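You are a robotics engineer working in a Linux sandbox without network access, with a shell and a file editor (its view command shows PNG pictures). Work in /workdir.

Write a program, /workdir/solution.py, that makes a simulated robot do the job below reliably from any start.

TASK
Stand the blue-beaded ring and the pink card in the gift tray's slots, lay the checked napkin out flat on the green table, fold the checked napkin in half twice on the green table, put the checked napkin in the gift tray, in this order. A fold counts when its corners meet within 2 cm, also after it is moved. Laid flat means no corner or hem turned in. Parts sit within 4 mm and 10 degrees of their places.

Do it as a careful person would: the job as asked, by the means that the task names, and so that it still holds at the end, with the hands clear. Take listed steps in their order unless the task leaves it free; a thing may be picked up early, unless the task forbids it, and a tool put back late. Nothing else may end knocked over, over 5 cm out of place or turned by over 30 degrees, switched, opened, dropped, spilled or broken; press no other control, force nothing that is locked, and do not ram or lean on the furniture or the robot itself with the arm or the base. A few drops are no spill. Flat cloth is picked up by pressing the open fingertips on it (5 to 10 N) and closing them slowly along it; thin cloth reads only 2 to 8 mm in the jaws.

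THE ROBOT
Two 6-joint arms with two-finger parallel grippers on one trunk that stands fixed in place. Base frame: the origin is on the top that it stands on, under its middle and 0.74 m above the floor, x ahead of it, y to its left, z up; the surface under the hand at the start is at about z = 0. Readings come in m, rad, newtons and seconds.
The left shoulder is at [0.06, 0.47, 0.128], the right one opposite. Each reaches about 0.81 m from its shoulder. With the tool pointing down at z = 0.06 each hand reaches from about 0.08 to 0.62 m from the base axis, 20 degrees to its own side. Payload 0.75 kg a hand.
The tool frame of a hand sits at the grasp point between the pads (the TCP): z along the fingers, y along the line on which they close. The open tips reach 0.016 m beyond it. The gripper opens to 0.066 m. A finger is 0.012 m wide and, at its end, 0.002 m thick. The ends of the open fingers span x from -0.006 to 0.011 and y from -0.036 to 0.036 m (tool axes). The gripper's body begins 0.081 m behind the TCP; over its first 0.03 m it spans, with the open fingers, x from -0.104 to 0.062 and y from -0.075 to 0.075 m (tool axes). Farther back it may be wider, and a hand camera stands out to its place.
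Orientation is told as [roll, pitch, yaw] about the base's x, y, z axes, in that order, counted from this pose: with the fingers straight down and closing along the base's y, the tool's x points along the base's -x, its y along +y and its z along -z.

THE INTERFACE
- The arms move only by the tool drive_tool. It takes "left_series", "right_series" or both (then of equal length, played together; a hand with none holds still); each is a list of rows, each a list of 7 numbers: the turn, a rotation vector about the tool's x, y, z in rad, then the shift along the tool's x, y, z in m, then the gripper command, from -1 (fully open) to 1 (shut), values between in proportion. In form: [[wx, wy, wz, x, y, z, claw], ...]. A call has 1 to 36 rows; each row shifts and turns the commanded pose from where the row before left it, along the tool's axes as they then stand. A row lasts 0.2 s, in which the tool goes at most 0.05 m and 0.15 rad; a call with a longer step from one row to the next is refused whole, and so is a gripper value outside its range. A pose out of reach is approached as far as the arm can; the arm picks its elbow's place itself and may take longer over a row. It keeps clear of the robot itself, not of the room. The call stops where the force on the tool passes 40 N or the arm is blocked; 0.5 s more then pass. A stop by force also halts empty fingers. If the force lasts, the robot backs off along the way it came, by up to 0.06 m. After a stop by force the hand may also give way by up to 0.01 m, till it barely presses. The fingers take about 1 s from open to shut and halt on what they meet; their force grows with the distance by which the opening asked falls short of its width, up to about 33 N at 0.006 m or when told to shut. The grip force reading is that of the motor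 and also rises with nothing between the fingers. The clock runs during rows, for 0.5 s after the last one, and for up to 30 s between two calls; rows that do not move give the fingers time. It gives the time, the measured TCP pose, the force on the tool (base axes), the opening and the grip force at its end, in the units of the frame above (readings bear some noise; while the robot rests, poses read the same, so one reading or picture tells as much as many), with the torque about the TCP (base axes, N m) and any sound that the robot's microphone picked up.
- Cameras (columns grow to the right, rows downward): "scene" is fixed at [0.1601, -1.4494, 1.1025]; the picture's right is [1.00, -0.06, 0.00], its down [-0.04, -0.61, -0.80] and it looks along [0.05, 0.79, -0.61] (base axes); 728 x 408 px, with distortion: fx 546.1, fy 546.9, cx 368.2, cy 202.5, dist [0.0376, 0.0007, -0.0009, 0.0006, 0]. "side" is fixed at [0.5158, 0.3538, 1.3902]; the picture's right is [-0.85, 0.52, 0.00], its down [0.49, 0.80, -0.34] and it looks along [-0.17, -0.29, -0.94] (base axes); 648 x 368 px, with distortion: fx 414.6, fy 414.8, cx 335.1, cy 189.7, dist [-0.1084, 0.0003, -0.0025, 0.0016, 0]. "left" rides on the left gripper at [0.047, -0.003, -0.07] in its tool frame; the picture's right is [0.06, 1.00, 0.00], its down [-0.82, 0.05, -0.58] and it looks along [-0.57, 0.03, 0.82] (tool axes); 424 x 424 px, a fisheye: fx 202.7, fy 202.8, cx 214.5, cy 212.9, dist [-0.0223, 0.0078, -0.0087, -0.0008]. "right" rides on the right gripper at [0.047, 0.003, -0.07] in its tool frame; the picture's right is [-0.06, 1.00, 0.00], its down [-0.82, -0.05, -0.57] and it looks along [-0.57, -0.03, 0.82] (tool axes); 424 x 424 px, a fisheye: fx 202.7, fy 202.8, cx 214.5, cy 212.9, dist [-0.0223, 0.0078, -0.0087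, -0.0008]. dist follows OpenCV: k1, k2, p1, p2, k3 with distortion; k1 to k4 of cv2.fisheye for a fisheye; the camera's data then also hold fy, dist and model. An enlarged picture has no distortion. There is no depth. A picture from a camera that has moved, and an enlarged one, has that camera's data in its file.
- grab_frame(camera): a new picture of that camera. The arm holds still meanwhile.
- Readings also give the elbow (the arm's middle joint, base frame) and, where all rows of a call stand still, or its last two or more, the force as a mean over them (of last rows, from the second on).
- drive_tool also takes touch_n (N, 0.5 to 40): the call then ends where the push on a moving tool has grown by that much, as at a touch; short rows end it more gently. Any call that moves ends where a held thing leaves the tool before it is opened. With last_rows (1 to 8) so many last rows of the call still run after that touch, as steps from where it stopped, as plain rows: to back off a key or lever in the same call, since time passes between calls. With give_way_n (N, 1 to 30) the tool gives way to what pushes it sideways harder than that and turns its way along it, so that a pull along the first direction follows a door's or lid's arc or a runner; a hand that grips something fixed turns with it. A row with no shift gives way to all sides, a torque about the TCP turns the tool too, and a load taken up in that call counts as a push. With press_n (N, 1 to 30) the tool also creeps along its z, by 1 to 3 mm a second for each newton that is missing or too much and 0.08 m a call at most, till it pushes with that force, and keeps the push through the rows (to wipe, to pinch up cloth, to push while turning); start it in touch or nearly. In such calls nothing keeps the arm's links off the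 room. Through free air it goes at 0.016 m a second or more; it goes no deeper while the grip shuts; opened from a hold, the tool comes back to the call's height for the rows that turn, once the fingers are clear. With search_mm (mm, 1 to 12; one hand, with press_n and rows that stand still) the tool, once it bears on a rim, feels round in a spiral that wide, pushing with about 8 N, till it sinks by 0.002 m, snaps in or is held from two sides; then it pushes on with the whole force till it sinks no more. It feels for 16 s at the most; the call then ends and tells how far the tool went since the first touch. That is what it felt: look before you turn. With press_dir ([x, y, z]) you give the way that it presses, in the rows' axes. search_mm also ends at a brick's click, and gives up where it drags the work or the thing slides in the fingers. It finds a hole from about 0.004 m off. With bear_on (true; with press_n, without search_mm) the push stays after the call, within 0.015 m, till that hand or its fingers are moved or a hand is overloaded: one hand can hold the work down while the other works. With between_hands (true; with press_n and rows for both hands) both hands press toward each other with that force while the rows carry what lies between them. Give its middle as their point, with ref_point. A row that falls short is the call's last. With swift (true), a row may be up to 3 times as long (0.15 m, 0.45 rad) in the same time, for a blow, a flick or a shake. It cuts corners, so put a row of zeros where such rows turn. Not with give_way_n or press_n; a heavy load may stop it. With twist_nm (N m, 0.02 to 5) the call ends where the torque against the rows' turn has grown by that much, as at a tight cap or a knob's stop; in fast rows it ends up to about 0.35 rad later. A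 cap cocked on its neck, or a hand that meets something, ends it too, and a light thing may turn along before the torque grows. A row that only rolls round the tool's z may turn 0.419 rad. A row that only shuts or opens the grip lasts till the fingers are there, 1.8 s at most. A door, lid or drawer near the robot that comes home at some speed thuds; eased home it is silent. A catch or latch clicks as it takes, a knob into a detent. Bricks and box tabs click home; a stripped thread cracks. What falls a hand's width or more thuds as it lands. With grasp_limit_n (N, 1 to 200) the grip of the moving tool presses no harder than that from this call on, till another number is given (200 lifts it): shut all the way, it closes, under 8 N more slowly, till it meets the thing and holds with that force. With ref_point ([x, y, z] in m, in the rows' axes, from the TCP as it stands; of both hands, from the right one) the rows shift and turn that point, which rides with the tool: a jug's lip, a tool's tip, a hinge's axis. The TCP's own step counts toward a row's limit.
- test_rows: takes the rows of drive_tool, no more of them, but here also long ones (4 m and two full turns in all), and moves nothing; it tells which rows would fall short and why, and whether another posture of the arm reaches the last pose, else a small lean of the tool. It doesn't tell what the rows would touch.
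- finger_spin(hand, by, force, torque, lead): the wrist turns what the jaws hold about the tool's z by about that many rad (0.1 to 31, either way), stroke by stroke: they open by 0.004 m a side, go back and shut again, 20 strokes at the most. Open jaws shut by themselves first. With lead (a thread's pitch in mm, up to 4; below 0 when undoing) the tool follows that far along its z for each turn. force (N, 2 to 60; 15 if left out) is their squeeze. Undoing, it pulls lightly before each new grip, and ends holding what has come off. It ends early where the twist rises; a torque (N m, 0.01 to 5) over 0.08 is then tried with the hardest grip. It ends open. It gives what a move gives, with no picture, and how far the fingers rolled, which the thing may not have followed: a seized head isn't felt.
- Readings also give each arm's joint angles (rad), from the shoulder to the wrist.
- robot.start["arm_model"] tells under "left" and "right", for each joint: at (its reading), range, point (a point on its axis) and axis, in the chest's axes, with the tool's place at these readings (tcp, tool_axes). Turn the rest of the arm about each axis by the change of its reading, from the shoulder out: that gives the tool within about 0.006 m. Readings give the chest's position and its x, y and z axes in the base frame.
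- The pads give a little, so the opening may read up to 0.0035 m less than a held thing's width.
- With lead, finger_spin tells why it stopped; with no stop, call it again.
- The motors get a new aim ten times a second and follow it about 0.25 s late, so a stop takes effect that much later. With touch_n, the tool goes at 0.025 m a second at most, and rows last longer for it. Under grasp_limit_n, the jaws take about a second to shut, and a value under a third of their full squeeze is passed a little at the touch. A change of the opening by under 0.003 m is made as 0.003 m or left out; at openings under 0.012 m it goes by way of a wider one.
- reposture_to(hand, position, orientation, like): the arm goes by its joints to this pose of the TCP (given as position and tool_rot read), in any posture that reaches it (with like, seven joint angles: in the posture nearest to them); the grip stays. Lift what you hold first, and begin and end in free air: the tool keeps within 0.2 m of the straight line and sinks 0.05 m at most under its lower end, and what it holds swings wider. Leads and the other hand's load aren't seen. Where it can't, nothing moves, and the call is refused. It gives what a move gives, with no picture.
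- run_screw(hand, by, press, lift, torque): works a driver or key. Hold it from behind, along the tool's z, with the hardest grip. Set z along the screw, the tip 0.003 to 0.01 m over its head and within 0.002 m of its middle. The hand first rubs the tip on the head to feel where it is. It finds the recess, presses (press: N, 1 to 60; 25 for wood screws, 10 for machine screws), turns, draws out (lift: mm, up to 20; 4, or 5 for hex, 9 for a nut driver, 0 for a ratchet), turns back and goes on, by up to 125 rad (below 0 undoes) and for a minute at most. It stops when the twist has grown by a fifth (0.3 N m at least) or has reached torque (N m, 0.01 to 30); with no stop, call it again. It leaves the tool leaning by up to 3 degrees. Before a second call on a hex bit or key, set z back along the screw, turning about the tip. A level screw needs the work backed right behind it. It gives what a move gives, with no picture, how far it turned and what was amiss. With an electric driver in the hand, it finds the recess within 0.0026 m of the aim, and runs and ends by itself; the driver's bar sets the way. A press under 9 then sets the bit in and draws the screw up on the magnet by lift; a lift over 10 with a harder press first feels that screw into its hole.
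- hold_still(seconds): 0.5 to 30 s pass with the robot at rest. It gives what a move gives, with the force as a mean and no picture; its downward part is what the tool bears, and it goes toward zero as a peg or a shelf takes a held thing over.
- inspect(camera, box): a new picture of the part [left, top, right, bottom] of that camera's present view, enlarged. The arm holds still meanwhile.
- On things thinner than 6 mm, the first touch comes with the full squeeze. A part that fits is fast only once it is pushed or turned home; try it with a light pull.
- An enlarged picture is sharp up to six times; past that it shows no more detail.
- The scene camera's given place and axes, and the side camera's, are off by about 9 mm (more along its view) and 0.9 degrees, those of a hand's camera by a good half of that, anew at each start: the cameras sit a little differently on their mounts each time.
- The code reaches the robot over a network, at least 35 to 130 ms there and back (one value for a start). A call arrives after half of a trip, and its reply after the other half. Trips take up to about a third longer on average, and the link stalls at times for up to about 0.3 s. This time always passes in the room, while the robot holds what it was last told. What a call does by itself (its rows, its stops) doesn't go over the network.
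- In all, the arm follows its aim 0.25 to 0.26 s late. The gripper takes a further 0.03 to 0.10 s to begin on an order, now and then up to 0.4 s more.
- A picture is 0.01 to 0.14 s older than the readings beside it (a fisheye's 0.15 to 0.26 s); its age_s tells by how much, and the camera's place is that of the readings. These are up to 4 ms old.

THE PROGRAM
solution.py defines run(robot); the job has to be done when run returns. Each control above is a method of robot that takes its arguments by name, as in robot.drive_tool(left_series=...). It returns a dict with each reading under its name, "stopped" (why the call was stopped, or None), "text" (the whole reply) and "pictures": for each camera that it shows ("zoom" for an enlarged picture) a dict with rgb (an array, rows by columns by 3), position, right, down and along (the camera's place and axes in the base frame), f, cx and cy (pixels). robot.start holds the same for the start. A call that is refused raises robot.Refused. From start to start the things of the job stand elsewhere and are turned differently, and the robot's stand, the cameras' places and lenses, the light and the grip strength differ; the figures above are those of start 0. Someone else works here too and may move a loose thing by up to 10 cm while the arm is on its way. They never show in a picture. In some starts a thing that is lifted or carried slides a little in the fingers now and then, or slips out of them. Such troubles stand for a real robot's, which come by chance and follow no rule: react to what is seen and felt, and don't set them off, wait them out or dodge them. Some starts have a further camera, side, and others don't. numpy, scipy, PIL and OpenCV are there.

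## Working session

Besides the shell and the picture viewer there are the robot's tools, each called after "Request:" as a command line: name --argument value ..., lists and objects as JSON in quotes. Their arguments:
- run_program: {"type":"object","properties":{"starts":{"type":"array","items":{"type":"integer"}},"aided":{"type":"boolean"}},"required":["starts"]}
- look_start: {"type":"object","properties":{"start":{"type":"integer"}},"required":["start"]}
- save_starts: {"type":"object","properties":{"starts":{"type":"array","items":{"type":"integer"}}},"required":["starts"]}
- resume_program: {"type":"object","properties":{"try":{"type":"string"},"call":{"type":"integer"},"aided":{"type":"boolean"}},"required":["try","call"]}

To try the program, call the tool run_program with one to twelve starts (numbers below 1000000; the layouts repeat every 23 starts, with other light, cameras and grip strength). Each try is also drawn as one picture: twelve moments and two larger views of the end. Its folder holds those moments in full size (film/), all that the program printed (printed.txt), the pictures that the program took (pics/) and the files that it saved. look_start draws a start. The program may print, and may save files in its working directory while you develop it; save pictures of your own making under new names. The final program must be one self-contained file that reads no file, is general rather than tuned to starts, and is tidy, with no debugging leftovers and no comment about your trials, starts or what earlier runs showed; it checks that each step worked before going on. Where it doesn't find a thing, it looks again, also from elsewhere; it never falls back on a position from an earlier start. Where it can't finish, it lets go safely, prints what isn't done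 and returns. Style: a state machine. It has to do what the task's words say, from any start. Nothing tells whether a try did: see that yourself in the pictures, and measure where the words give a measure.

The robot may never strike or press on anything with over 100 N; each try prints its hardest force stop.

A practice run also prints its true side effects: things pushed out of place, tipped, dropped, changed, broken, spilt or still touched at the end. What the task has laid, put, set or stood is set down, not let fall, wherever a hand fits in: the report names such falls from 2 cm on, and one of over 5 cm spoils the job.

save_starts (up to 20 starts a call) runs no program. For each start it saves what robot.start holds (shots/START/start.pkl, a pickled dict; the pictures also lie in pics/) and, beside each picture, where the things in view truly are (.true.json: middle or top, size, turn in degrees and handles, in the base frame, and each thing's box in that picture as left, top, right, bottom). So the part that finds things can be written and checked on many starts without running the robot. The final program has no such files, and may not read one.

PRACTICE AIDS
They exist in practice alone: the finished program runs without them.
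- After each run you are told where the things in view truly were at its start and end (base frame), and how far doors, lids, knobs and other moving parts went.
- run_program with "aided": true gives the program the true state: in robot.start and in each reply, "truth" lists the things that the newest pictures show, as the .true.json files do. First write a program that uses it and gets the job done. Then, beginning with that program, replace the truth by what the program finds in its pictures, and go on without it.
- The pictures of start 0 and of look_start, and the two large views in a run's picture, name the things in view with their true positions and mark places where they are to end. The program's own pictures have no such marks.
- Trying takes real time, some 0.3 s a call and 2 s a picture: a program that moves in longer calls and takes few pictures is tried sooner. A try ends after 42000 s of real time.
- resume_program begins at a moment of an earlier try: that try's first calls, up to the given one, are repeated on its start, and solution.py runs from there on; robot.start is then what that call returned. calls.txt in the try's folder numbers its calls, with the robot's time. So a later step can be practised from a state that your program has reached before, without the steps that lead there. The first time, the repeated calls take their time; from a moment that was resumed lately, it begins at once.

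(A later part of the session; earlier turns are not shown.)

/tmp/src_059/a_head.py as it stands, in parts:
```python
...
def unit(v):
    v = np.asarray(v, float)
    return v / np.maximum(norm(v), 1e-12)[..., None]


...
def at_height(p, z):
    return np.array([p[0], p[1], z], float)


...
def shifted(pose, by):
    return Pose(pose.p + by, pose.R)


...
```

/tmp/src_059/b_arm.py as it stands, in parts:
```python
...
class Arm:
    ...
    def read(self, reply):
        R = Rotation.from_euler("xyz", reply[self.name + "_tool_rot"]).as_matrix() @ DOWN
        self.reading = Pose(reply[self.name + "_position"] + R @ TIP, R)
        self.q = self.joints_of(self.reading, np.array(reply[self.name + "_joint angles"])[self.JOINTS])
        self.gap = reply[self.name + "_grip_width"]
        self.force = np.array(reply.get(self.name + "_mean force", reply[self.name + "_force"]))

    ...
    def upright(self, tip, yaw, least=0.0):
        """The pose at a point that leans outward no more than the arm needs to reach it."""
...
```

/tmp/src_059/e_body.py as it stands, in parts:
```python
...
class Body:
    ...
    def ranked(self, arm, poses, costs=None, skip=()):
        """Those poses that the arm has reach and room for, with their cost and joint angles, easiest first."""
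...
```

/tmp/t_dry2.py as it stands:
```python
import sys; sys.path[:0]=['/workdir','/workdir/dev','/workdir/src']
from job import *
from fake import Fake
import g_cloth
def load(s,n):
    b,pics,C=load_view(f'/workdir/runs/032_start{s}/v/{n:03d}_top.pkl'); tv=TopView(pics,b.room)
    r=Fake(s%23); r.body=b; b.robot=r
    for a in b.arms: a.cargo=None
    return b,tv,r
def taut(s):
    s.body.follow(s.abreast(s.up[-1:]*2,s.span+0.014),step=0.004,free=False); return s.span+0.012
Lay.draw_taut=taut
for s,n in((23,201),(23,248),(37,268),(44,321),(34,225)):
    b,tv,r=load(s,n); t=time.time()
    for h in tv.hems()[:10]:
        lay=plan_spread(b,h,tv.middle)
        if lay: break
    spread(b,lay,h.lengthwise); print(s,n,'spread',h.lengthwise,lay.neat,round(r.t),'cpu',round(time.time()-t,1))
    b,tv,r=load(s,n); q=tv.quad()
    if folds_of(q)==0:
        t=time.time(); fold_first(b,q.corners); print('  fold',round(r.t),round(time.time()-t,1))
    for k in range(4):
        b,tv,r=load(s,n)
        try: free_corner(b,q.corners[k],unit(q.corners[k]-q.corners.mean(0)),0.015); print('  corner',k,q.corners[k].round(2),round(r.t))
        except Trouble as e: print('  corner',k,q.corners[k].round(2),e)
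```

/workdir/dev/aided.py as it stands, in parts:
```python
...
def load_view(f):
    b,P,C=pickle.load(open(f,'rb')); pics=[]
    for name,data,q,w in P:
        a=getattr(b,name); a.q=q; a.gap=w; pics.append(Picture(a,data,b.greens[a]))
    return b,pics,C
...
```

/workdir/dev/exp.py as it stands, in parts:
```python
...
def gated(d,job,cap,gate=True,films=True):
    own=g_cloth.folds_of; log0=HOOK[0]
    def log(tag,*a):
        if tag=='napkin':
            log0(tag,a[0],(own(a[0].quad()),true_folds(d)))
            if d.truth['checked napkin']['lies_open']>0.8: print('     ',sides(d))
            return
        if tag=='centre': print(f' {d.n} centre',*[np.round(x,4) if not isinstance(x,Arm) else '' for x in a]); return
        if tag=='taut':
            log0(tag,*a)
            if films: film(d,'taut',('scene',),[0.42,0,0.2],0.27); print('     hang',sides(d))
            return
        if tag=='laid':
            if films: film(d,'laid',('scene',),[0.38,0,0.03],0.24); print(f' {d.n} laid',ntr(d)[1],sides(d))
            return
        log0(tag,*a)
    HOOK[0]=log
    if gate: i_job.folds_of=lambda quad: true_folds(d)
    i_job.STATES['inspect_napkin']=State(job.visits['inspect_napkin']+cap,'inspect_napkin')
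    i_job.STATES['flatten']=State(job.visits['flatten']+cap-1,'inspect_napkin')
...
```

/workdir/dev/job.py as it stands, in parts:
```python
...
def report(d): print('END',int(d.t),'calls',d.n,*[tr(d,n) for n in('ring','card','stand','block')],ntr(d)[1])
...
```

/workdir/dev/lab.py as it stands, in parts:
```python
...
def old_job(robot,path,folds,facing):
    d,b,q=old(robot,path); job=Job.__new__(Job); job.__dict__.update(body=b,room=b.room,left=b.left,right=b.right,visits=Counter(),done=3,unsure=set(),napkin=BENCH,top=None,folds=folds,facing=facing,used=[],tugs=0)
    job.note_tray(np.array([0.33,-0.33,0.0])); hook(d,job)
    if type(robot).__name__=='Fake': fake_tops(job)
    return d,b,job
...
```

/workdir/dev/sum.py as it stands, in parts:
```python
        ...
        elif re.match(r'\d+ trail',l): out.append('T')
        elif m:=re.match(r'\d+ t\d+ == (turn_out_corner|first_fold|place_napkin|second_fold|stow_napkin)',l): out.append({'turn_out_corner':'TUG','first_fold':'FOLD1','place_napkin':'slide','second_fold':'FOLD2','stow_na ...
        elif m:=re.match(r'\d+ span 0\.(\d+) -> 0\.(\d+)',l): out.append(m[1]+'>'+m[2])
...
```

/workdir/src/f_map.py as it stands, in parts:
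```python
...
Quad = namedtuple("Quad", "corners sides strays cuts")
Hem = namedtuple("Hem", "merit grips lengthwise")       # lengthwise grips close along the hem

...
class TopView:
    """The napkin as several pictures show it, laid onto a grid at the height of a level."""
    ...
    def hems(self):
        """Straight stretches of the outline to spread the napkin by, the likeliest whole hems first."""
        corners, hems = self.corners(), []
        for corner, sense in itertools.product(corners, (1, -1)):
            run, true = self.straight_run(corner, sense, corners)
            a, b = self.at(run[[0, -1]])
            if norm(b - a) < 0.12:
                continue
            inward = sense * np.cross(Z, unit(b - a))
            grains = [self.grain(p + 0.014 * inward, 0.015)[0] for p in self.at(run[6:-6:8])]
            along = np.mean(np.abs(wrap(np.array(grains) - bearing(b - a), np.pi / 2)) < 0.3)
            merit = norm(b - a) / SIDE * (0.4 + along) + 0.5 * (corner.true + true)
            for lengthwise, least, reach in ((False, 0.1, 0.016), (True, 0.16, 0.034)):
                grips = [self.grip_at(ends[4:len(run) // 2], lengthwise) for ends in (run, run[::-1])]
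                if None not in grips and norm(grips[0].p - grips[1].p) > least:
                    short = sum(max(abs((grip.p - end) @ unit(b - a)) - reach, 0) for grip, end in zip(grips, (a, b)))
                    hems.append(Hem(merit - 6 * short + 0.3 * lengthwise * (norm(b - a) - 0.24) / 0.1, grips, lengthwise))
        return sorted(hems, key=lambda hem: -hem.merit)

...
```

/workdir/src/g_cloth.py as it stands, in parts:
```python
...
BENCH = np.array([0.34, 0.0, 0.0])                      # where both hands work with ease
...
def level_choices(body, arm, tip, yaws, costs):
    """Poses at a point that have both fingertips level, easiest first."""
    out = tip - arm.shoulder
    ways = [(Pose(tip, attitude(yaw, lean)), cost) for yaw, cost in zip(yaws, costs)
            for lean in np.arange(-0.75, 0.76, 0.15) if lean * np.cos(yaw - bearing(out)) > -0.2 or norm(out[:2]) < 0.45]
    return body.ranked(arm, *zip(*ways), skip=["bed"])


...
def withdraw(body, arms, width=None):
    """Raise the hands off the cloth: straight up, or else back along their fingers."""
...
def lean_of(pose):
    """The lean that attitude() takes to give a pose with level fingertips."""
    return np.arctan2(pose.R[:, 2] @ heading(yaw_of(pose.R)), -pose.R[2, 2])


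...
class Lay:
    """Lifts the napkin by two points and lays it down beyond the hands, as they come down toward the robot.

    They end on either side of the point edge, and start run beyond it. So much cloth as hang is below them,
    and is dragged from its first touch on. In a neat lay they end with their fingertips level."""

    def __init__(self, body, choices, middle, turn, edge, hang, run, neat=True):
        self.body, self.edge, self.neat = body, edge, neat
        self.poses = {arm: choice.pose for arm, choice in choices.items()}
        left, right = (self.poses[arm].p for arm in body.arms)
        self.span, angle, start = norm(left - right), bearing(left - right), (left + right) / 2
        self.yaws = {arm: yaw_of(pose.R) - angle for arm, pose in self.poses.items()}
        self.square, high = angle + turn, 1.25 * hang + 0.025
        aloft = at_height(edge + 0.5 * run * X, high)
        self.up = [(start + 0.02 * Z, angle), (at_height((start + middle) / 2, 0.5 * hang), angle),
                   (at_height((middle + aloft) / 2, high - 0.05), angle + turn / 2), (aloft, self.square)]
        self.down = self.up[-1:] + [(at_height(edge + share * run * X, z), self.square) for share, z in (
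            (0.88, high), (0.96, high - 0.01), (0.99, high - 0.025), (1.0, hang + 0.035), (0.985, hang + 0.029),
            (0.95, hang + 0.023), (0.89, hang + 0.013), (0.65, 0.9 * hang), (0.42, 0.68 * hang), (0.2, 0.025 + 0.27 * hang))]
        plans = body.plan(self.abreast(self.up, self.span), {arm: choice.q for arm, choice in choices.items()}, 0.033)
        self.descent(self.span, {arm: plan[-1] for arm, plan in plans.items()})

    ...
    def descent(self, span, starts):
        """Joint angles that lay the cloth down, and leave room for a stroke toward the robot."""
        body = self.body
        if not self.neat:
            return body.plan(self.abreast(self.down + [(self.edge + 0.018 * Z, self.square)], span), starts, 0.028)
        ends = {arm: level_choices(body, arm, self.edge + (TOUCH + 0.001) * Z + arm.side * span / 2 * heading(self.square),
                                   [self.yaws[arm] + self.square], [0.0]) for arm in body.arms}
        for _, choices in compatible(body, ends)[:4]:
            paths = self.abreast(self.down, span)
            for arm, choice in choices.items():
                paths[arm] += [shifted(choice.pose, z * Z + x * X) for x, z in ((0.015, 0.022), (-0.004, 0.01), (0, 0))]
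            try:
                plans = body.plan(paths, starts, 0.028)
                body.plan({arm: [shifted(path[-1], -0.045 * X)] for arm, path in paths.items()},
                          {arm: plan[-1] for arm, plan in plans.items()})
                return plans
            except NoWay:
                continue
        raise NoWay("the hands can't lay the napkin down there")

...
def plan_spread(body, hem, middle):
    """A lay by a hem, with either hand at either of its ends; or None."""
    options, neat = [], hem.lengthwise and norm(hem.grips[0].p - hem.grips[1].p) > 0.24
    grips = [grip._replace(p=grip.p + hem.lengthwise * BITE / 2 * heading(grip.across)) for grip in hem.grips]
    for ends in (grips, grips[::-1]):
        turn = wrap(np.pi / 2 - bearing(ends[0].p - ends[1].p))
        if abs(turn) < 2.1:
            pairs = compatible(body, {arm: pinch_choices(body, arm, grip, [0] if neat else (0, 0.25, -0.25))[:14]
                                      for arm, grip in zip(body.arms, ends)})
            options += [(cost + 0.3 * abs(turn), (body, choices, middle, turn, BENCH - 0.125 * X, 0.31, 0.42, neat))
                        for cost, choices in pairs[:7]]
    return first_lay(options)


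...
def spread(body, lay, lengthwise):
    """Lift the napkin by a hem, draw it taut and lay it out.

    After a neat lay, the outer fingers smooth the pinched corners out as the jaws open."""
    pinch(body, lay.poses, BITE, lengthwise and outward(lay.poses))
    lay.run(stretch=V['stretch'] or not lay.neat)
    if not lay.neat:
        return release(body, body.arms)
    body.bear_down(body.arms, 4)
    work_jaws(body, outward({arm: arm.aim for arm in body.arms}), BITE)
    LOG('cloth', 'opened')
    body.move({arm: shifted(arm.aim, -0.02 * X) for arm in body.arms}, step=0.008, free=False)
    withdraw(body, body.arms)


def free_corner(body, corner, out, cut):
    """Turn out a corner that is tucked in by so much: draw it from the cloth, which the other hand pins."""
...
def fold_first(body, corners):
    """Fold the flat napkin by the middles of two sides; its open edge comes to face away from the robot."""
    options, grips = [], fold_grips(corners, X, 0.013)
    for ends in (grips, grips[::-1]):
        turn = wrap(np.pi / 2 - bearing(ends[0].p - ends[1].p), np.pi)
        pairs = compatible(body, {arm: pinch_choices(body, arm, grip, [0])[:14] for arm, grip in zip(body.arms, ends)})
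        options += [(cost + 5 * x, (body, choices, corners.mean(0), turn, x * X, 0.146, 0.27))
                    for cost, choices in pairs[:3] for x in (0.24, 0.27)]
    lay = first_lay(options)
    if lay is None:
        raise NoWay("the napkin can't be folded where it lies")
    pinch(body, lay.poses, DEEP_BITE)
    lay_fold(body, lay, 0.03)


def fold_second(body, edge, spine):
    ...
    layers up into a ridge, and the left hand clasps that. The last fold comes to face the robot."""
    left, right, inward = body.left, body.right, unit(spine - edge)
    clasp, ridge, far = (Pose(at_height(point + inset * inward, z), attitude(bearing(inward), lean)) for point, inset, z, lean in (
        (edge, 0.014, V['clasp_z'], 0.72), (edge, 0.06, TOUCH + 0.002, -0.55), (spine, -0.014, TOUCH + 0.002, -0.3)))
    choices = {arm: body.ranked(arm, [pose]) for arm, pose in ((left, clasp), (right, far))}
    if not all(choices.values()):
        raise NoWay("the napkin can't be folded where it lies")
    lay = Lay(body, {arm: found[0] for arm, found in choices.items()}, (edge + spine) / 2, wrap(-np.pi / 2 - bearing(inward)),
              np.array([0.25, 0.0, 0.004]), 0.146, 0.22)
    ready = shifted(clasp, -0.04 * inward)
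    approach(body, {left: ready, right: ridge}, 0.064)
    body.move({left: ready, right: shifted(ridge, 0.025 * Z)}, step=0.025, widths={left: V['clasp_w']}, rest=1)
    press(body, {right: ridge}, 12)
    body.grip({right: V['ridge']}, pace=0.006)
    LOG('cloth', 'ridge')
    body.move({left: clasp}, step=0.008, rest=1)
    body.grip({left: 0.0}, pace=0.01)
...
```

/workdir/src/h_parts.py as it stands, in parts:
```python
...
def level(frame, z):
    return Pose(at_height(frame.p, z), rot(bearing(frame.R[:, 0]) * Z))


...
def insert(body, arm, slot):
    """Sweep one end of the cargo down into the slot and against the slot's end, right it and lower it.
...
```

View /workdir/pics/m.png

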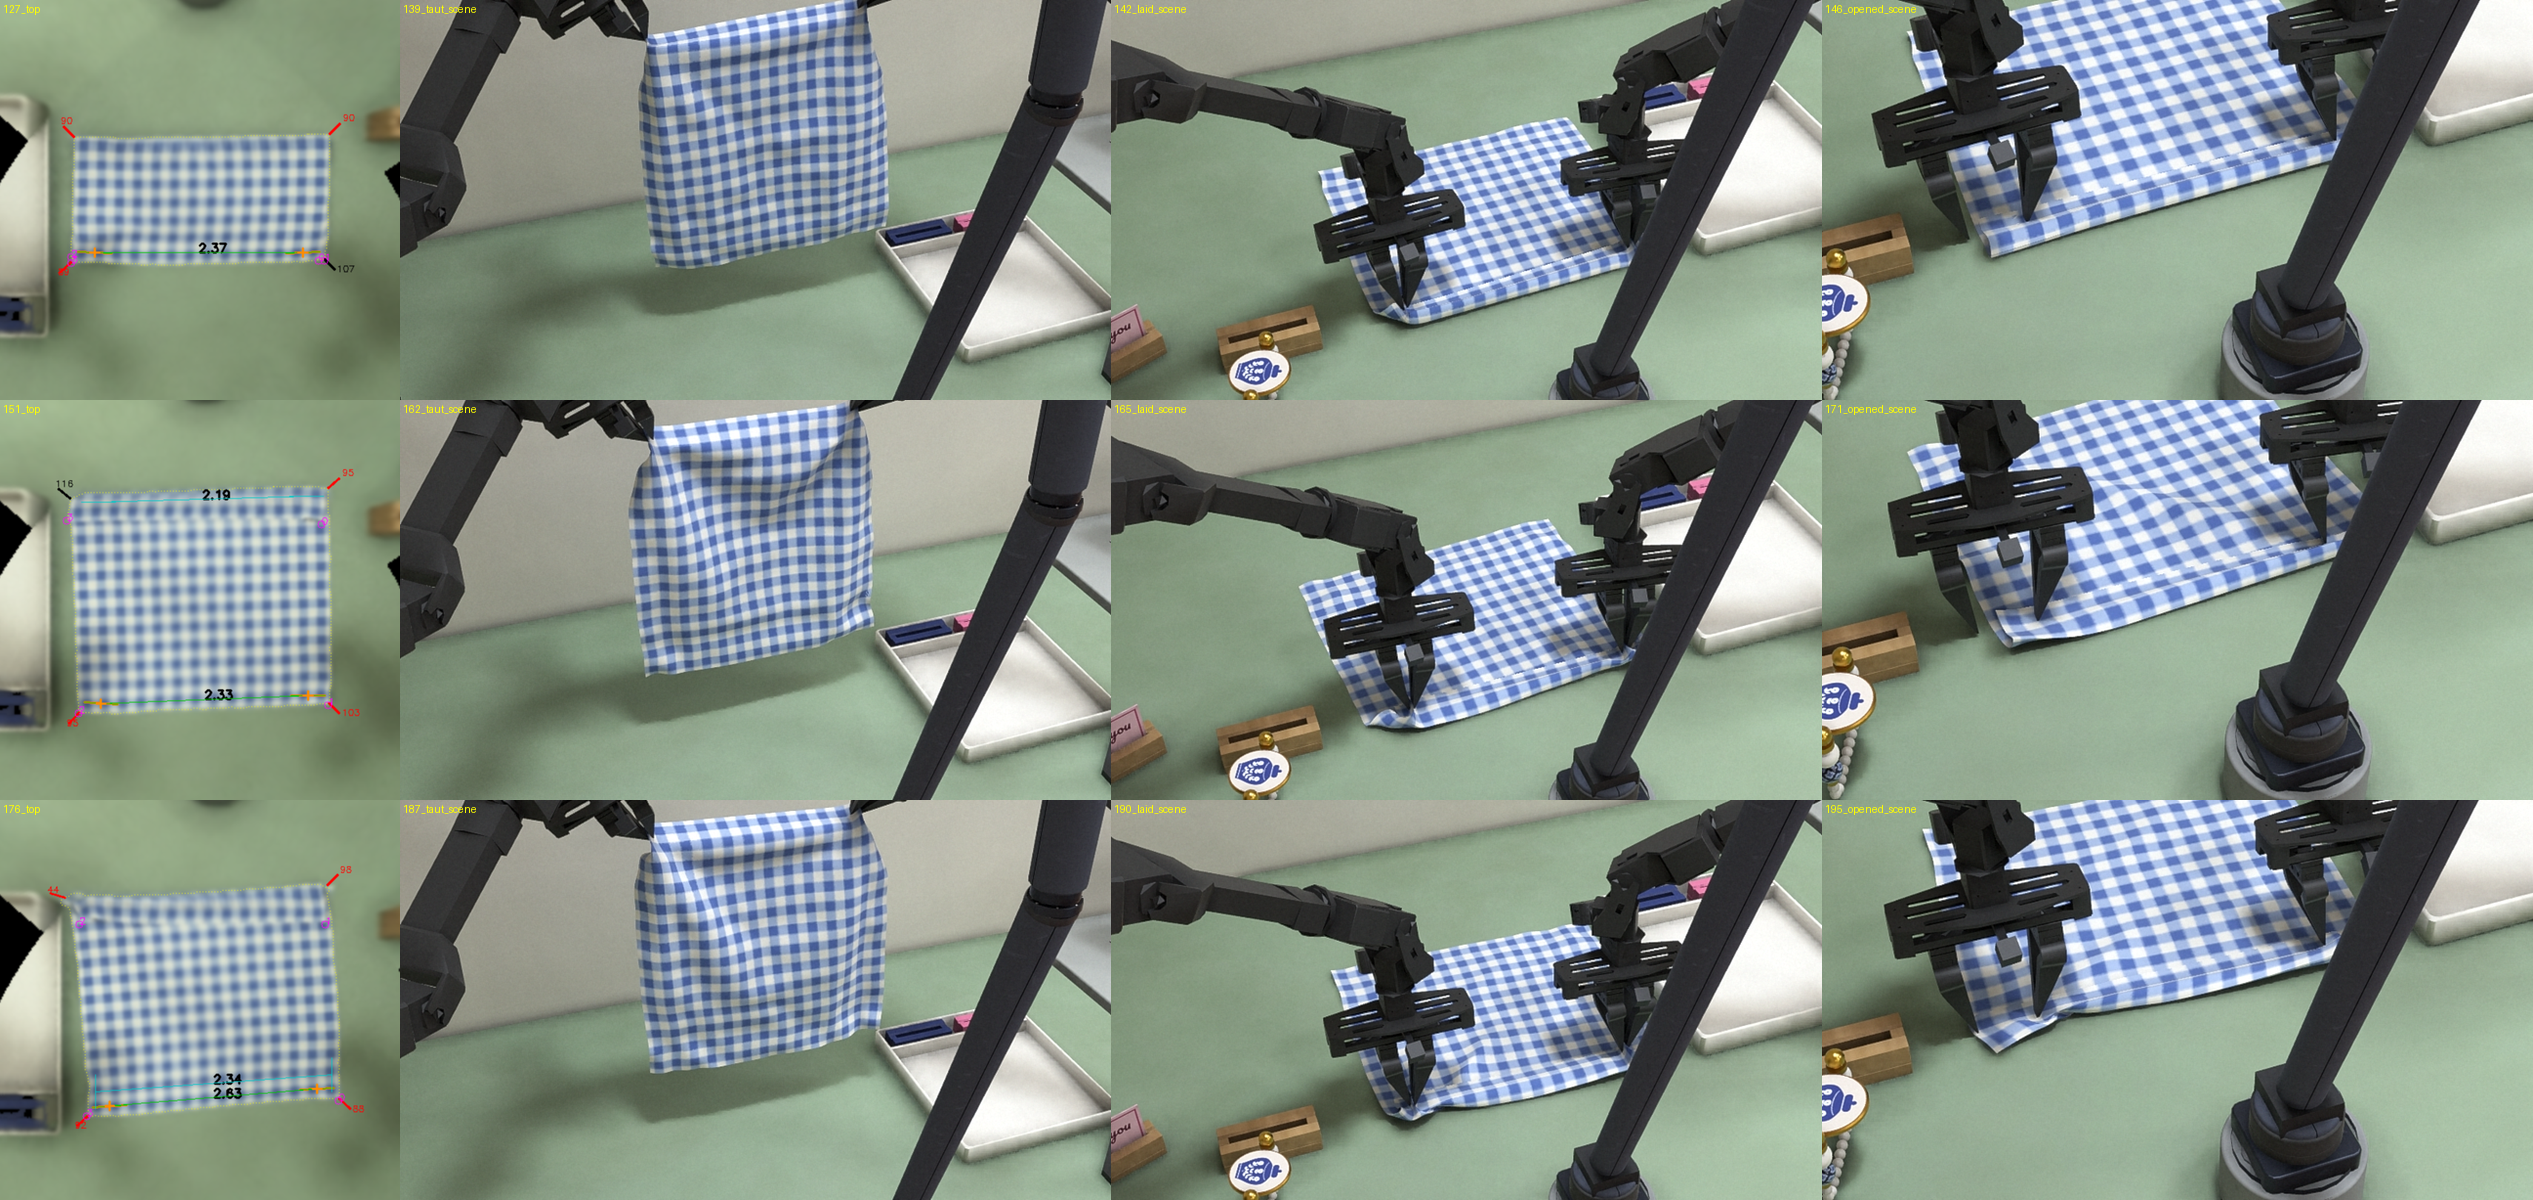

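```bash
cd /workdir; sed -n '/^class Lay/,/^def fold_grips/p' /tmp/src_059/g_cloth.py
```

```text
class Lay:
    """Lifts the napkin by two points and lays it down behind the hands.

    The hands come down on either side of the point edge, with the cloth trailing toward back. They start
    run behind that point. So much cloth as hang is below them, and is dragged from its first touch on."""

    def __init__(self, body, choices, middle, turn, edge, back, hang, run, roll=0.0):
        self.body, self.edge, self.back, self.roll = body, edge, back, roll
        self.poses = {arm: choice.pose for arm, choice in choices.items()}
        left, right = (self.poses[arm].p for arm in body.arms)
        self.span, angle, start = norm(left - right), bearing(left - right), (left + right) / 2
        self.yaws = {arm: yaw_of(pose.R) - angle for arm, pose in self.poses.items()}
        self.square, high = angle + turn, 1.25 * hang + 0.025
        aloft = at_height(edge + 0.5 * run * back, high)
        self.up = [(start + 0.02 * Z, angle), (at_height((start + middle) / 2, 0.5 * hang), angle),
                   (at_height((middle + aloft) / 2, high - 0.05), angle + turn / 2), (aloft, self.square)]
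        self.down = self.up[-1:] + [(at_height(edge + share * run * back, z), self.square) for share, z in (
            (0.88, high), (0.96, high - 0.01), (0.99, high - 0.025), (1.0, hang + 0.035), (0.985, hang + 0.029),
            (0.95, hang + 0.023), (0.89, hang + 0.013), (0.65, 0.9 * hang), (0.42, 0.68 * hang), (0.2, 0.025 + 0.27 * hang))]
        plans = body.plan(self.abreast(self.up, self.span), {arm: choice.q for arm, choice in choices.items()}, 0.08)
        self.descent(self.span, {arm: plan[-1] for arm, plan in plans.items()}, 0.08)

    def abreast(self, stops, span):
        """Paths of both hands, a span apart, through a list of their middle and the bearing from right to left."""
        return carried({arm: [(middle + arm.side * span / 2 * heading(angle), self.yaws[arm] + angle)
                              for middle, angle in stops] for arm in self.body.arms}, 0.45 if span < 0.24 else 0.0)

    def descent(self, span, starts, step):
        """Joint angles that lay the cloth down, and end with the leading fingertips on the table."""
        body = self.body
        ends = {arm: level_choices(body, arm, self.edge + (TOUCH + 0.001) * Z + arm.side * span / 2 * heading(self.square),
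                                   [self.yaws[arm] + self.square], [0.0]) for arm in body.arms}
        for _, choices in compatible(body, ends)[:4]:
            paths = self.abreast(self.down, span)
            for arm, choice in choices.items():
                end = Pose(choice.pose.p, rot(self.roll * np.cross(self.back, Z)) @ choice.pose.R)
                paths[arm] += [shifted(end, z * Z + behind * self.back) for behind, z in ((0.015, 0.022), (-0.004, 0.01), (0, 0))]
            try:
                plans = body.plan(paths, starts, step)
                body.plan({arm: [shifted(path[-1], -(0.047 if self.roll else 0.03) * self.back)] for arm, path in paths.items()},
                          {arm: plan[-1] for arm, plan in plans.items()}, step)
                return plans
            except NoWay:
                continue
        raise NoWay("the hands can't lay the napkin down there")

    def apart(self):
        return norm(self.body.left.pose.p - self.body.right.pose.p)

    def draw_taut(self):
        """Part the hands till the cloth holds them back; returns how far apart they then are."""
        for span in np.arange(self.span + 0.014, 1.3 * SIDE, 0.014):
            self.body.follow(self.abreast(self.up[-1:] * 2, span), step=0.004, free=False)
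            if span - self.apart() > 0.008:
                return self.apart()
        raise Trouble("the napkin is not held by both hands")

    def run(self, stretch):
        self.body.follow(self.abreast(self.up, self.span), step=0.033, rest=1)
        span = self.draw_taut() if stretch else self.span + 0.002
        LOG('taut', self.span, span, self)
        self.body.run(self.descent(span, {arm: arm.goal for arm in self.body.arms}, 0.028), rest=1, free=False)
        LOG('laid')

    def let_go(self, width, stroke):
        """Open the jaws with the rear fingers staying put, and stroke the pinched cloth over forward."""
        body = self.body
        work_jaws(body, dict.fromkeys(body.arms, -self.back), width)
        body.move({arm: shifted(arm.aim, -stroke * self.back) for arm in body.arms}, step=0.008, free=False)
        withdraw(body, body.arms)


def first_lay(options):
    """The cheapest of several lays, given by cost and arguments, that the arms can carry out; or None."""
    for _, arguments in sorted(options, key=lambda option: option[0])[:14]:
        try:
            return Lay(*arguments)
        except NoWay:
            continue
    return None


def plan_spread(body, grips, middle):
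    """A lay by a hem: toward the robot where the hem can be turned that way, as the hands then have the longer run."""
    options = []
    for ends in (grips, grips[::-1]):
        turn = wrap(np.pi / 2 - bearing(ends[0].p - ends[1].p))
        back = np.sign(np.cross(heading(ends[0].across), ends[0].p - ends[1].p)[2]) * X
        edge, run = (BENCH - 0.115 * X, 0.42) if back[0] > 0 else (BENCH + 0.13 * X, 0.36)
        if abs(turn) < 2.0:
            pairs = compatible(body, {arm: pinch_choices(body, arm, grip)[:14] for arm, grip in zip(body.arms, ends)})
            options += [(cost + 0.3 * abs(turn) - back[0], (body, choices, middle, turn, edge, back, 0.29, run, 0.14))
                        for cost, choices in pairs[:7]]
    return first_lay(options)


def spread(body, lay):
    """Lift the napkin by a hem, draw it taut and lay it out; returns where the hands let go."""
    pinch(body, lay.poses)
    lay.run(stretch=lay.span < V['stretch'])
    body.bear_down(body.arms, 4)
    ends = [arm.pose.p for arm in body.arms]
    lay.let_go(BITE, 0.02)
    return ends


def fold_grips(corners, along, inset):
```

```bash
cd /workdir; cat > /tmp/t_r.py <<'E'
import sys; sys.path[:0]=['/workdir','/workdir/dev','/workdir/src']
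from job import *
b,pics,C=load_view('/workdir/runs/032_start23/v/248_top.pkl')
L=b.left; L.width=0.0
for y in (0.12,0.135,0.15,0.17):
  for x in (0.44,0.47,0.5,0.52,0.54,0.56,0.58,0.6):
    c=level_choices(b,L,np.array([x,y,0.005]),[0.0],[0.0]); c2=level_choices(b,L,np.array([x,y,0.005]),[np.pi],[0.0])
    print(y,x,[round(lean_of(k.pose),2) for k in c],[round(lean_of(k.pose),2) for k in c2])
for y in (0.12,0.135,0.15):
  for z in (0.25,0.3,0.35,0.4):
    print(y,z,[(x,bool(b.ranked(L,[L.upright(np.array([x,y,z]),0.0)])),round(np.degrees(np.arccos(-L.upright(np.array([x,y,z]),0.0).R[2,2])))) for x in (0.04,0.06,0.08,0.1,0.13,0.16,0.2,0.3)])
E
python /tmp/t_r.py
```

```text
0.12 0.44 [np.float64(0.0), np.float64(0.15), np.float64(-0.15), np.float64(0.3), np.float64(0.45), np.float64(0.6), np.float64(0.75)] [np.float64(-0.3), np.float64(-0.15), np.float64(0.0), np.float64(-0.45), np.float64(0.15), np.float64(-0.6)]
0.12 0.47 [np.float64(0.15), np.float64(0.0), np.float64(0.3), np.float64(-0.15), np.float64(0.45), np.float64(0.6), np.float64(0.75)] [np.float64(-0.3), np.float64(-0.15), np.float64(-0.45), np.float64(0.0), np.float64(0.15), np.float64(-0.6)]
0.12 0.5 [np.float64(0.15), np.float64(0.3), np.float64(0.0), np.float64(0.45), np.float64(0.6), np.float64(-0.15), np.float64(0.75)] [np.float64(-0.3), np.float64(-0.45), np.float64(-0.15), np.float64(0.0), np.float64(-0.6), np.float64(0.15)]
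0.12 0.52 [np.float64(0.3), np.float64(0.15), np.float64(0.45), np.float64(0.0), np.float64(0.6), np.float64(0.75)] [np.float64(-0.3), np.float64(-0.45), np.float64(-0.15), np.float64(-0.6), np.float64(0.0)]
0.12 0.54 [np.float64(0.3), np.float64(0.45), np.float64(0.15), np.float64(0.6), np.float64(0.75)] [np.float64(-0.3), np.float64(-0.45), np.float64(-0.15), np.float64(-0.6), np.float64(0.0)]
0.12 0.56 [np.float64(0.3), np.float64(0.45), np.float64(0.6), np.float64(0.15), np.float64(0.75)] [np.float64(-0.45), np.float64(-0.3), np.float64(-0.6), np.float64(-0.15)]
0.12 0.58 [np.float64(0.45), np.float64(0.3), np.float64(0.6), np.float64(0.75)] [np.float64(-0.45), np.float64(-0.3), np.float64(-0.6)]
0.12 0.6 [np.float64(0.45), np.float64(0.6), np.float64(0.75), np.float64(0.3)] [np.float64(-0.45), np.float64(-0.6), np.float64(-0.3)]
0.135 0.44 [np.float64(0.0), np.float64(0.15), np.float64(-0.15), np.float64(0.3), np.float64(0.45), np.float64(0.6), np.float64(0.75)] [np.float64(-0.3), np.float64(-0.15), np.float64(0.0), np.float64(-0.45), np.float64(0.15), np.float64(-0.6)]
0.135 0.47 [np.float64(0.15), np.float64(0.0), np.float64(0.3), np.float64(-0.15), np.float64(0.45), np.float64(0.6), np.float64(0.75)] [np.float64(-0.3), np.float64(-0.15), np.float64(-0.45), np.float64(0.0), np.float64(0.15), np.float64(-0.6)]
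0.135 0.5 [np.float64(0.15), np.float64(0.3), np.float64(0.0), np.float64(0.45), np.float64(-0.15), np.float64(0.6), np.float64(0.75)] [np.float64(-0.3), np.float64(-0.15), np.float64(-0.45), np.float64(0.0), np.float64(-0.6), np.float64(0.15)]
0.135 0.52 [np.float64(0.15), np.float64(0.3), np.float64(0.45), np.float64(0.0), np.float64(0.6), np.float64(0.75)] [np.float64(-0.3), np.float64(-0.45), np.float64(-0.15), np.float64(0.0), np.float64(-0.6), np.float64(0.15)]
0.135 0.54 [np.float64(0.3), np.float64(0.15), np.float64(0.45), np.float64(0.6), np.float64(0.0), np.float64(0.75)] [np.float64(-0.3), np.float64(-0.45), np.float64(-0.15), np.float64(-0.6), np.float64(0.0)]
0.135 0.56 [np.float64(0.3), np.float64(0.45), np.float64(0.15), np.float64(0.6), np.float64(0.75)] [np.float64(-0.45), np.float64(-0.3), np.float64(-0.15), np.float64(-0.6)]
0.135 0.58 [np.float64(0.45), np.float64(0.3), np.float64(0.6), np.float64(0.75), np.float64(0.15)] [np.float64(-0.45), np.float64(-0.3), np.float64(-0.6), np.float64(-0.15)]
0.135 0.6 [np.float64(0.45), np.float64(0.6), np.float64(0.3), np.float64(0.75)] [np.float64(-0.45), np.float64(-0.6), np.float64(-0.3), np.float64(-0.75)]
0.15 0.44 [np.float64(0.0), np.float64(0.15), np.float64(-0.15), np.float64(0.3), np.float64(0.45), np.float64(0.6), np.float64(0.75)] [np.float64(-0.3), np.float64(-0.15), np.float64(0.0), np.float64(-0.45), np.float64(0.15), np.float64(-0.6)]
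0.15 0.47 [np.float64(0.0), np.float64(0.15), np.float64(0.3), np.float64(-0.15), np.float64(0.45), np.float64(0.6), np.float64(0.75)] [np.float64(-0.3), np.float64(-0.15), np.float64(0.0), np.float64(-0.45), np.float64(0.15), np.float64(-0.6)]
0.15 0.5 [np.float64(0.15), np.float64(0.0), np.float64(0.3), np.float64(0.45), np.float64(-0.15), np.float64(0.6), np.float64(0.75)] [np.float64(-0.3), np.float64(-0.15), np.float64(-0.45), np.float64(0.0), np.float64(0.15), np.float64(-0.6)]
0.15 0.52 [np.float64(0.15), np.float64(0.3), np.float64(0.0), np.float64(0.45), np.float64(0.6), np.float64(-0.15), np.float64(0.75)] [np.float64(-0.3), np.float64(-0.15), np.float64(-0.45), np.float64(0.0), np.float64(-0.6), np.float64(0.15)]
0.15 0.54 [np.float64(0.3), np.float64(0.15), np.float64(0.45), np.float64(0.0), np.float64(0.6), np.float64(0.75)] [np.float64(-0.3), np.float64(-0.45), np.float64(-0.15), np.float64(0.0), np.float64(-0.6)]
0.15 0.56 [np.float64(0.3), np.float64(0.45), np.float64(0.15), np.float64(0.6), np.float64(0.75)] [np.float64(-0.3), np.float64(-0.45), np.float64(-0.15), np.float64(-0.6), np.float64(0.0)]
0.15 0.58 [np.float64(0.3), np.float64(0.45), np.float64(0.6), np.float64(0.15), np.float64(0.75)] [np.float64(-0.45), np.float64(-0.3), np.float64(-0.6), np.float64(-0.15), np.float64(-0.75)]
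0.15 0.6 [np.float64(0.45), np.float64(0.3), np.float64(0.6), np.float64(0.75)] [np.float64(-0.45), np.float64(-0.3), np.float64(-0.6), np.float64(-0.75)]
0.17 0.44 [np.float64(0.0), np.float64(-0.15), np.float64(0.15), np.float64(0.3), np.float64(0.45), np.float64(0.6), np.float64(0.75)] [np.float64(-0.3), np.float64(-0.15), np.float64(0.0), np.float64(-0.45), np.float64(0.15), np.float64(-0.6)]
0.17 0.47 [np.float64(0.0), np.float64(0.15), np.float64(-0.15), np.float64(0.3), np.float64(0.45), np.float64(0.6), np.float64(0.75)] [np.float64(-0.3), np.float64(-0.15), np.float64(0.0), np.float64(-0.45), np.float64(0.15), np.float64(-0.6)]
0.17 0.5 [np.float64(0.15), np.float64(0.0), np.float64(0.3), np.float64(-0.15), np.float64(0.45), np.float64(0.6), np.float64(0.75)] [np.float64(-0.3), np.float64(-0.15), np.float64(-0.45), np.float64(0.0), np.float64(0.15), np.float64(-0.6)]
0.17 0.52 [np.float64(0.15), np.float64(0.3), np.float64(0.0), np.float64(0.45), np.float64(-0.15), np.float64(0.6), np.float64(0.75)] [np.float64(-0.3), np.float64(-0.15), np.float64(-0.45), np.float64(0.0), np.float64(-0.6), np.float64(0.15)]
0.17 0.54 [np.float64(0.15), np.float64(0.3), np.float64(0.45), np.float64(0.0), np.float64(0.6), np.float64(0.75), np.float64(-0.15)] [np.float64(-0.3), np.float64(-0.45), np.float64(-0.15), np.float64(0.0), np.float64(-0.6), np.float64(0.15)]
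0.17 0.56 [np.float64(0.3), np.float64(0.15), np.float64(0.45), np.float64(0.6), np.float64(0.0), np.float64(0.75)] [np.float64(-0.3), np.float64(-0.45), np.float64(-0.15), np.float64(-0.6), np.float64(0.0), np.float64(-0.75)]
0.17 0.58 [np.float64(0.3), np.float64(0.45), np.float64(0.15), np.float64(0.6), np.float64(0.75)] [np.float64(-0.3), np.float64(-0.45), np.float64(-0.15), np.float64(-0.6), np.float64(-0.75)]
0.17 0.6 [np.float64(0.45), np.float64(0.3), np.float64(0.6), np.float64(0.15), np.float64(0.75)] [np.float64(-0.45), np.float64(-0.3), np.float64(-0.6), np.float64(-0.15), np.float64(-0.75)]
0.12 0.25 [(0.04, True, 0), (0.06, True, 0), (0.08, True, 0), (0.1, True, 0), (0.13, True, 0), (0.16, True, 0), (0.2, True, 0), (0.3, True, 0)]
0.12 0.3 [(0.04, True, 0), (0.06, True, 0), (0.08, True, 0), (0.1, True, 0), (0.13, True, 0), (0.16, True, 0), (0.2, True, 0), (0.3, True, 2)]
0.12 0.35 [(0.04, True, 3), (0.06, True, 3), (0.08, True, 3), (0.1, True, 3), (0.13, True, 3), (0.16, True, 5), (0.2, True, 5), (0.3, True, 15)]
0.12 0.4 [(0.04, True, 14), (0.06, True, 14), (0.08, True, 14), (0.1, True, 14), (0.13, True, 15), (0.16, True, 16), (0.2, True, 18), (0.3, True, 26)]
0.135 0.25 [(0.04, True, 0), (0.06, True, 0), (0.08, True, 0), (0.1, True, 0), (0.13, True, 0), (0.16, True, 0), (0.2, True, 0), (0.3, True, 0)]
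0.135 0.3 [(0.04, True, 0), (0.06, True, 0), (0.08, True, 0), (0.1, True, 0), (0.13, True, 0), (0.16, True, 0), (0.2, True, 0), (0.3, True, 0)]
0.135 0.35 [(0.04, True, 3), (0.06, True, 3), (0.08, True, 3), (0.1, True, 3), (0.13, True, 3), (0.16, True, 3), (0.2, True, 5), (0.3, True, 11)]
0.135 0.4 [(0.04, True, 13), (0.06, True, 13), (0.08, True, 13), (0.1, True, 13), (0.13, True, 13), (0.16, True, 14), (0.2, True, 16), (0.3, True, 24)]
0.15 0.25 [(0.04, True, 0), (0.06, True, 0), (0.08, True, 0), (0.1, True, 0), (0.13, True, 0), (0.16, True, 0), (0.2, True, 0), (0.3, True, 0)]
0.15 0.3 [(0.04, True, 0), (0.06, True, 0), (0.08, True, 0), (0.1, True, 0), (0.13, True, 0), (0.16, True, 0), (0.2, True, 0), (0.3, True, 0)]
0.15 0.35 [(0.04, True, 2), (0.06, True, 2), (0.08, True, 2), (0.1, True, 2), (0.13, True, 2), (0.16, True, 3), (0.2, True, 3), (0.3, True, 9)]
0.15 0.4 [(0.04, True, 13), (0.06, True, 13), (0.08, True, 13), (0.1, True, 13), (0.13, True, 13), (0.16, True, 13), (0.2, True, 14), (0.3, True, 23)]
```

```bash
cd /workdir; python - <<'E'
s=open('src/f_map.py').read()
s=s.replace('''Hem = namedtuple("Hem", "merit grips lengthwise")       # lengthwise grips close along the hem''','''Hem = namedtuple("Hem", "merit grips inward lengthwise")        # lengthwise grips close along the hem''')
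s=s.replace("0.24) / 0.1, grips, lengthwise))","0.24) / 0.1, grips, inward, lengthwise))")
open('src/f_map.py','w').write(s)
s=open('src/g_cloth.py').read()
s=s.replace('''    """Lifts the napkin by two points and lays it down beyond the hands, as they come down toward the robot.

    They end on either side of the point edge, and start run beyond it. So much cloth as hang is below them,
    and is dragged from its first touch on. In a neat lay they end with their fingertips level."""

    def __init__(self, body, choices, middle, turn, edge, hang, run, neat=True):
        self.body, self.edge, self.neat = body, edge, neat
''','''    """Lifts the napkin by two points and lays it down behind the hands, which come down by a run toward the point edge.

    So much cloth as hang is below them, and is dragged from its first touch on. In a neat lay they end with
    their fingertips level."""

    def __init__(self, body, choices, middle, turn, edge, hang, run, neat=True):
        self.body, self.edge, self.ahead, self.neat = body, edge, unit(run), neat
''')
s=s.replace("aloft = at_height(edge + 0.5 * run * X, high)","aloft = at_height(edge - 0.5 * run, high)")
s=s.replace("(at_height(edge + share * run * X, z), self.square)","(at_height(edge - share * run, z), self.square)")
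s=s.replace('and leave room for a stroke toward the robot.','and leave room for a stroke ahead.')
s=s.replace("shifted(choice.pose, z * Z + x * X) for x, z in ((0.015, 0.022), (-0.004, 0.01), (0, 0))]","shifted(choice.pose, z * Z + by * self.ahead) for by, z in ((-0.015, 0.022), (0.004, 0.01), (0, 0))]")
s=s.replace("shifted(path[-1], -0.045 * X)","shifted(path[-1], 0.04 * self.ahead)")
s=s.replace('''    """A lay by a hem, with either hand at either of its ends; or None."""
''','''    """A lay by a hem, with either hand at either of its ends and the hem leading the way; or None."""
''')
s=s.replace('''        if abs(turn) < 2.1:
            pairs''','''        ahead = -np.sign(X @ rot(turn * Z) @ hem.inward) * X
        if abs(turn) < 2.1:
            pairs''')
s=s.replace("(body, choices, middle, turn, BENCH - 0.125 * X, 0.31, 0.42, neat))","(body, choices, middle, turn, 0.362 * X + 0.15 * ahead, 0.31, 0.42 * ahead, neat))")
s=s.replace("shifted(arm.aim, -0.02 * X) for arm in body.arms}, step=0.008, free=False)\n    withdraw(body, body.arms)\n\n\ndef free","shifted(arm.aim, 0.02 * lay.ahead) for arm in body.arms}, step=0.008, free=False)\n    withdraw(body, body.arms)\n\n\ndef free")
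s=s.replace("x * X, 0.146, 0.27))","x * X, 0.146, -0.27 * X))")
s=s.replace("np.array([0.25, 0.0, 0.004]), 0.146, 0.22)","np.array([0.25, 0.0, 0.004]), 0.146, -0.22 * X)")
open('src/g_cloth.py','w').write(s)
E
python /tmp/t_dry2.py | grep -v corner; python /tmp/t_f2.py 2>&1 | cut -c1-150
```

```text
23 201 spread True True 33 cpu 1.5
23 248 spread True True 29 cpu 0.9
37 268 spread True True 29 cpu 1.3
  fold 23 0.8
44 321 spread True True 31 cpu 1.2
  fold 23 0.8
34 225 spread True True 34 cpu 2.2
  fold 23 0.8
23 152 0.48 1.23L241:n0 1.14L241:n0 1.11L214:n0 1.07x291:OK 3s
23 178 0.55 1.91L245:NEAT 1s
23 201 0.62 2.69L283:NEAT 1s
23 223 0.91 2.50L268:NEAT 1s
23 248 0.95 2.59L278:NEAT 1s | dev 13 sides [335. 339. 329. 345.] cuts [3. 3. 3. 5.] FNone
23 269 0.93 2.70L284:NEAT 1s | dev 10 sides [303. 346. 336. 347.] cuts [3. 1. 3. 2.] FNone
23 291 1.00 2.66L283:NEAT 1s | dev 3 sides [348. 345. 345. 346.] cuts [1. 3. 5. 1.] F0
23 309 0.51 2.64L286:NEAT 1s
23 327 0.33 0.95x121:n13z0.4*7z0.1*3z0.0*3 0.95x121:n13z0.4*7z0.1*3z0.0*3 0.91x135:n7z0.4*7 0.91x135:n7z0.4*7 0.56x122:n7z0.4*4z0.1*3 7s
23 344 0.28  0s
27 183 0.31 1.01x152:OK 1s
27 200 0.30 1.32L288:n0 1.30L217:OK 1s
27 217 0.35 0.62x139:n0 0.57x139:n0 0.53x115:n0 4s
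27 233 0.26 0.55x109:n0 0.50x109:n0 2s
27 250 0.30 1.36L208:n0 1.19x230:OK 2s
27 267 0.34 0.86x205:OK 1s
27 283 0.36 0.84L269:n0 0.83L189:n0 0.83L189:n0 0.79x232:OK 2s
27 299 0.35 1.05L242:n0 0.95L242:n0 0.86x279:OK 2s
27 324 0.57 1.68L224:OK 1s
27 346 0.71 2.05L267:NEAT 1s
32 139 0.44 1.02x120:OK 1s
32 159 0.78 2.45L274:NEAT 0s
32 185 0.92 2.64L283:NEAT 1s
32 203 0.92 2.47L279:NEAT 1s
32 224 0.88 2.53L276:NEAT 1s
32 246 0.82 2.19L245:NEAT 1s
32 268 0.90 2.04L254:n7z0.3*7 2.04L254:n7z0.3*7 1.96L241:NEAT 3s
32 289 0.87 2.06L263:NEAT 0s
32 308 0.34 2.54L283:NEAT 1s
32 333 0.47 1.29L187:OK 1s
34 159 0.32 0.99x106:n7z0.1*6z0.0*1 0.91x161:OK 3s
34 183 0.65 1.59L219:OK 1s
34 204 0.69 2.39L268:NEAT 1s
34 225 0.98 2.65L283:NEAT 1s | dev 4 sides [342. 340. 345. 353.] cuts [ 7. 10.  4.  3.] F0
34 243 0.49 2.57L286:NEAT 1s
34 260 0.32 1.34x133:n7z0.4*7 1.34x133:n7z0.4*7 1.12x137:n14z0.3*4z0.0*4z0.4*5z0.1*1 1.12x137:n14z0.3*4z0.0*4z0.4*5z0.1*1 1.01x118:n7z0.4*7 7s
34 280 0.63 1.66L259:NEAT 1s
34 301 0.88 2.31L275:NEAT 1s
34 323 0.93 2.43L271:NEAT 1s | dev 14 sides [333. 334. 330. 347.] cuts [16.  3.  6.  4.] FNone
34 344 0.86 2.51L275:NEAT 1s
36 128 0.40 1.03x125:n9z0.4*7z0.0*2 1s
36 145 0.46 1.21x167:OK 1s
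36 169 0.68 2.02L292:NEAT 1s
36 186 0.24 1.27x256:OK 1s
36 202 0.33 1.91L254:n0 1.91L254:n0 1.65x281:OK 1s
36 225 0.52 1.72L229:OK 1s
36 245 0.28 2.11L232:OK 1s
36 261 0.43 0.82x142:n0 0.82x142:n0 0.80x149:OK 2s
36 281 0.42 1.07x144:n0 1.07x144:n0 0.55L276:NEAT 3s
36 297 0.37 1.17L231:n0 1.17L231:n0 1.08L231:n0 0.96x252:OK 2s
37 154 0.35 0.60x173:n0 1s
37 166 0.36 0.72x157:n0 0.57x147:n0 0.53x121:n0 2s
37 183 0.33 1.31L244:n0 1.31L244:n0 1.15x270:OK 2s
37 208 0.52 1.41L234:OK 1s
37 225 0.38 0.76x130:OK 1s
37 246 0.73 2.61L275:NEAT 1s
37 268 0.98 2.47L272:NEAT 1s | dev 3 sides [339. 346. 346. 342.] cuts [ 5.  5. 17.  9.] F0
37 290 0.92 2.38L263:NEAT 1s
37 311 0.87 2.29L252:NEAT 1s
37 334 0.96 2.26L288:NEAT 1s | dev 14 sides [350. 346. 340. 327.] cuts [ 5.  4. 17.  3.] FNone
39 173 0.47 1.10x171:OK 1s
39 195 0.77 2.46L271:NEAT 1s
39 216 0.98 2.55L277:NEAT 1s | dev 5 sides [336. 339. 339. 343.] cuts [13.  1.  6.  1.] F0
39 237 0.89 2.43L271:NEAT 1s
39 260 0.94 2.49L283:NEAT 1s | dev 17 sides [327. 349. 337. 321.] cuts [ 1. 18.  5.  2.] FNone
39 280 0.88 2.42L265:NEAT 1s
39 300 0.81 2.50L265:NEAT 1s
39 325 0.81 2.27L258:NEAT 1s
39 345 0.23 2.02L266:NEAT 1s
39 358 0.31 1.65L293:NEAT 1s
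41 369 0.37 0.97x189:n0 0.84x136:n7z0.0*7 0.84x136:n7z0.0*7 6s
41 382 0.36 0.94x194:n0 0.79x134:n7z0.0*7 0.79x134:n7z0.0*7 0.53L238:OK 6s
41 398 0.32 1.02x152:n7z0.0*7 0.77L275:NEAT 3s
41 414 0.30 1.22x136:n7z0.0*7 1.12x136:n7z0.0*7 0.94L210:OK 5s
41 431 0.39 1.42x172:OK 1s
41 456 0.63 2.29L256:NEAT 1s
41 477 0.96 2.64L282:n7lay*7 2.64L282:n7lay*7 2.55L280:NEAT 4s | dev 5 sides [342. 349. 342. 316.] cuts [2. 6. 4. 6.] FNone
41 496 0.95 2.70L282:n7lay*7 2.70L282:n7lay*7 2.58L280:NEAT 4s | dev 4 sides [323. 342. 348. 337.] cuts [7. 3. 5. 5.] FNone
41 515 0.96 2.59L276:n7lay*7 2.59L276:n7lay*7 2.54L278:n7lay*7 2.54L278:n7lay*7 2.42L280:n7lay*6z0.4*1 2.42L280:n7lay*6z0.4*1 2.39L274:NEAT 10s | dev 
41 533 0.49 1.84L269:NEAT 1s
43 187 0.37 1.59L248:NEAT 1s
43 209 0.69 2.39L246:NEAT 4s
43 228 0.28 2.07L228:OK 1s
43 244 0.40 1.18x136:OK 1s
43 264 0.77 2.57L278:NEAT 1s
43 284 0.89 2.54L281:NEAT 0s
43 306 0.97 2.68L283:NEAT 1s | dev 4 sides [348. 322. 344. 350.] cuts [11. 23.  4.  3.] FNone
43 326 0.86 2.52L280:NEAT 1s
43 346 0.93 2.35L280:NEAT 1s | dev 10 sides [350. 302. 346. 353.] cuts [11. 40.  5. 13.] FNone
43 365 0.93 2.46L271:NEAT 1s | dev 16 sides [344. 335. 343. 330.] cuts [ 5.  3. 36.  4.] FNone
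44 159 0.28 0.93x175:OK 1s
44 176 0.28  0s
44 193 0.27  0s
44 210 0.33 1.78L207:n0 1.73L207:n0 1.49x208:OK 3s
44 235 0.62 2.32L268:NEAT 1s
44 253 0.63 2.21L280:NEAT 1s
44 277 0.91 2.58L273:NEAT 1s
44 299 0.87 2.50L284:NEAT 1s
44 321 0.97 2.19L272:NEAT 1s | dev 4 sides [338. 341. 348. 338.] cuts [ 4. 26.  5. 13.] F0
44 345 0.97 2.41L274:NEAT 1s | dev 4 sides [343. 341. 345. 340.] cuts [ 6.  1. 29.  4.] F0
45 164 0.23  0s
45 181 0.27  0s
45 198 0.32 1.90L228:n0 1.46x222:OK 1s
45 218 0.41 1.46L230:OK 1s
45 239 0.22 1.25L198:OK 1s
45 256 0.29 1.45L243:n0 1.44L243:n0 1.29x269:OK 1s
45 272 0.34 1.62L236:n0 1.45x277:OK 1s
45 295 0.78 2.17L248:NEAT 1s
45 316 0.88 2.27L267:NEAT 1s
45 337 0.83 1.97L241:NEAT 1s
```

```bash
cd /workdir; cat > solution.py <<'E'
import sys; sys.path.insert(0,'/workdir/dev')
from lab import *
@guarded
def run(robot):
    d,b,job=old_job(robot,'/workdir/runs/012_start6/fold0.pkl',0,X)
    gated(d,job,3,gate=False); job.visits['flatten']=1
    i_job.STATES['flatten']=State(3,'inspect_napkin'); Job.finish=lambda s:None
    for s in('first_fold','turn_out_corner'): i_job.STATES[s]=State(0,None)
    i_job.folds_of=lambda q: None
    hems=TopView.hems
    def far(s):
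        H=hems(s); side=1 if s.area<0.07 else -1
        return [h for h in H if h.lengthwise and -side*h.inward[0]>0.7]
    TopView.hems=far
    job.run('inspect_napkin'); report(d)
E
```

```text
(no output)
```

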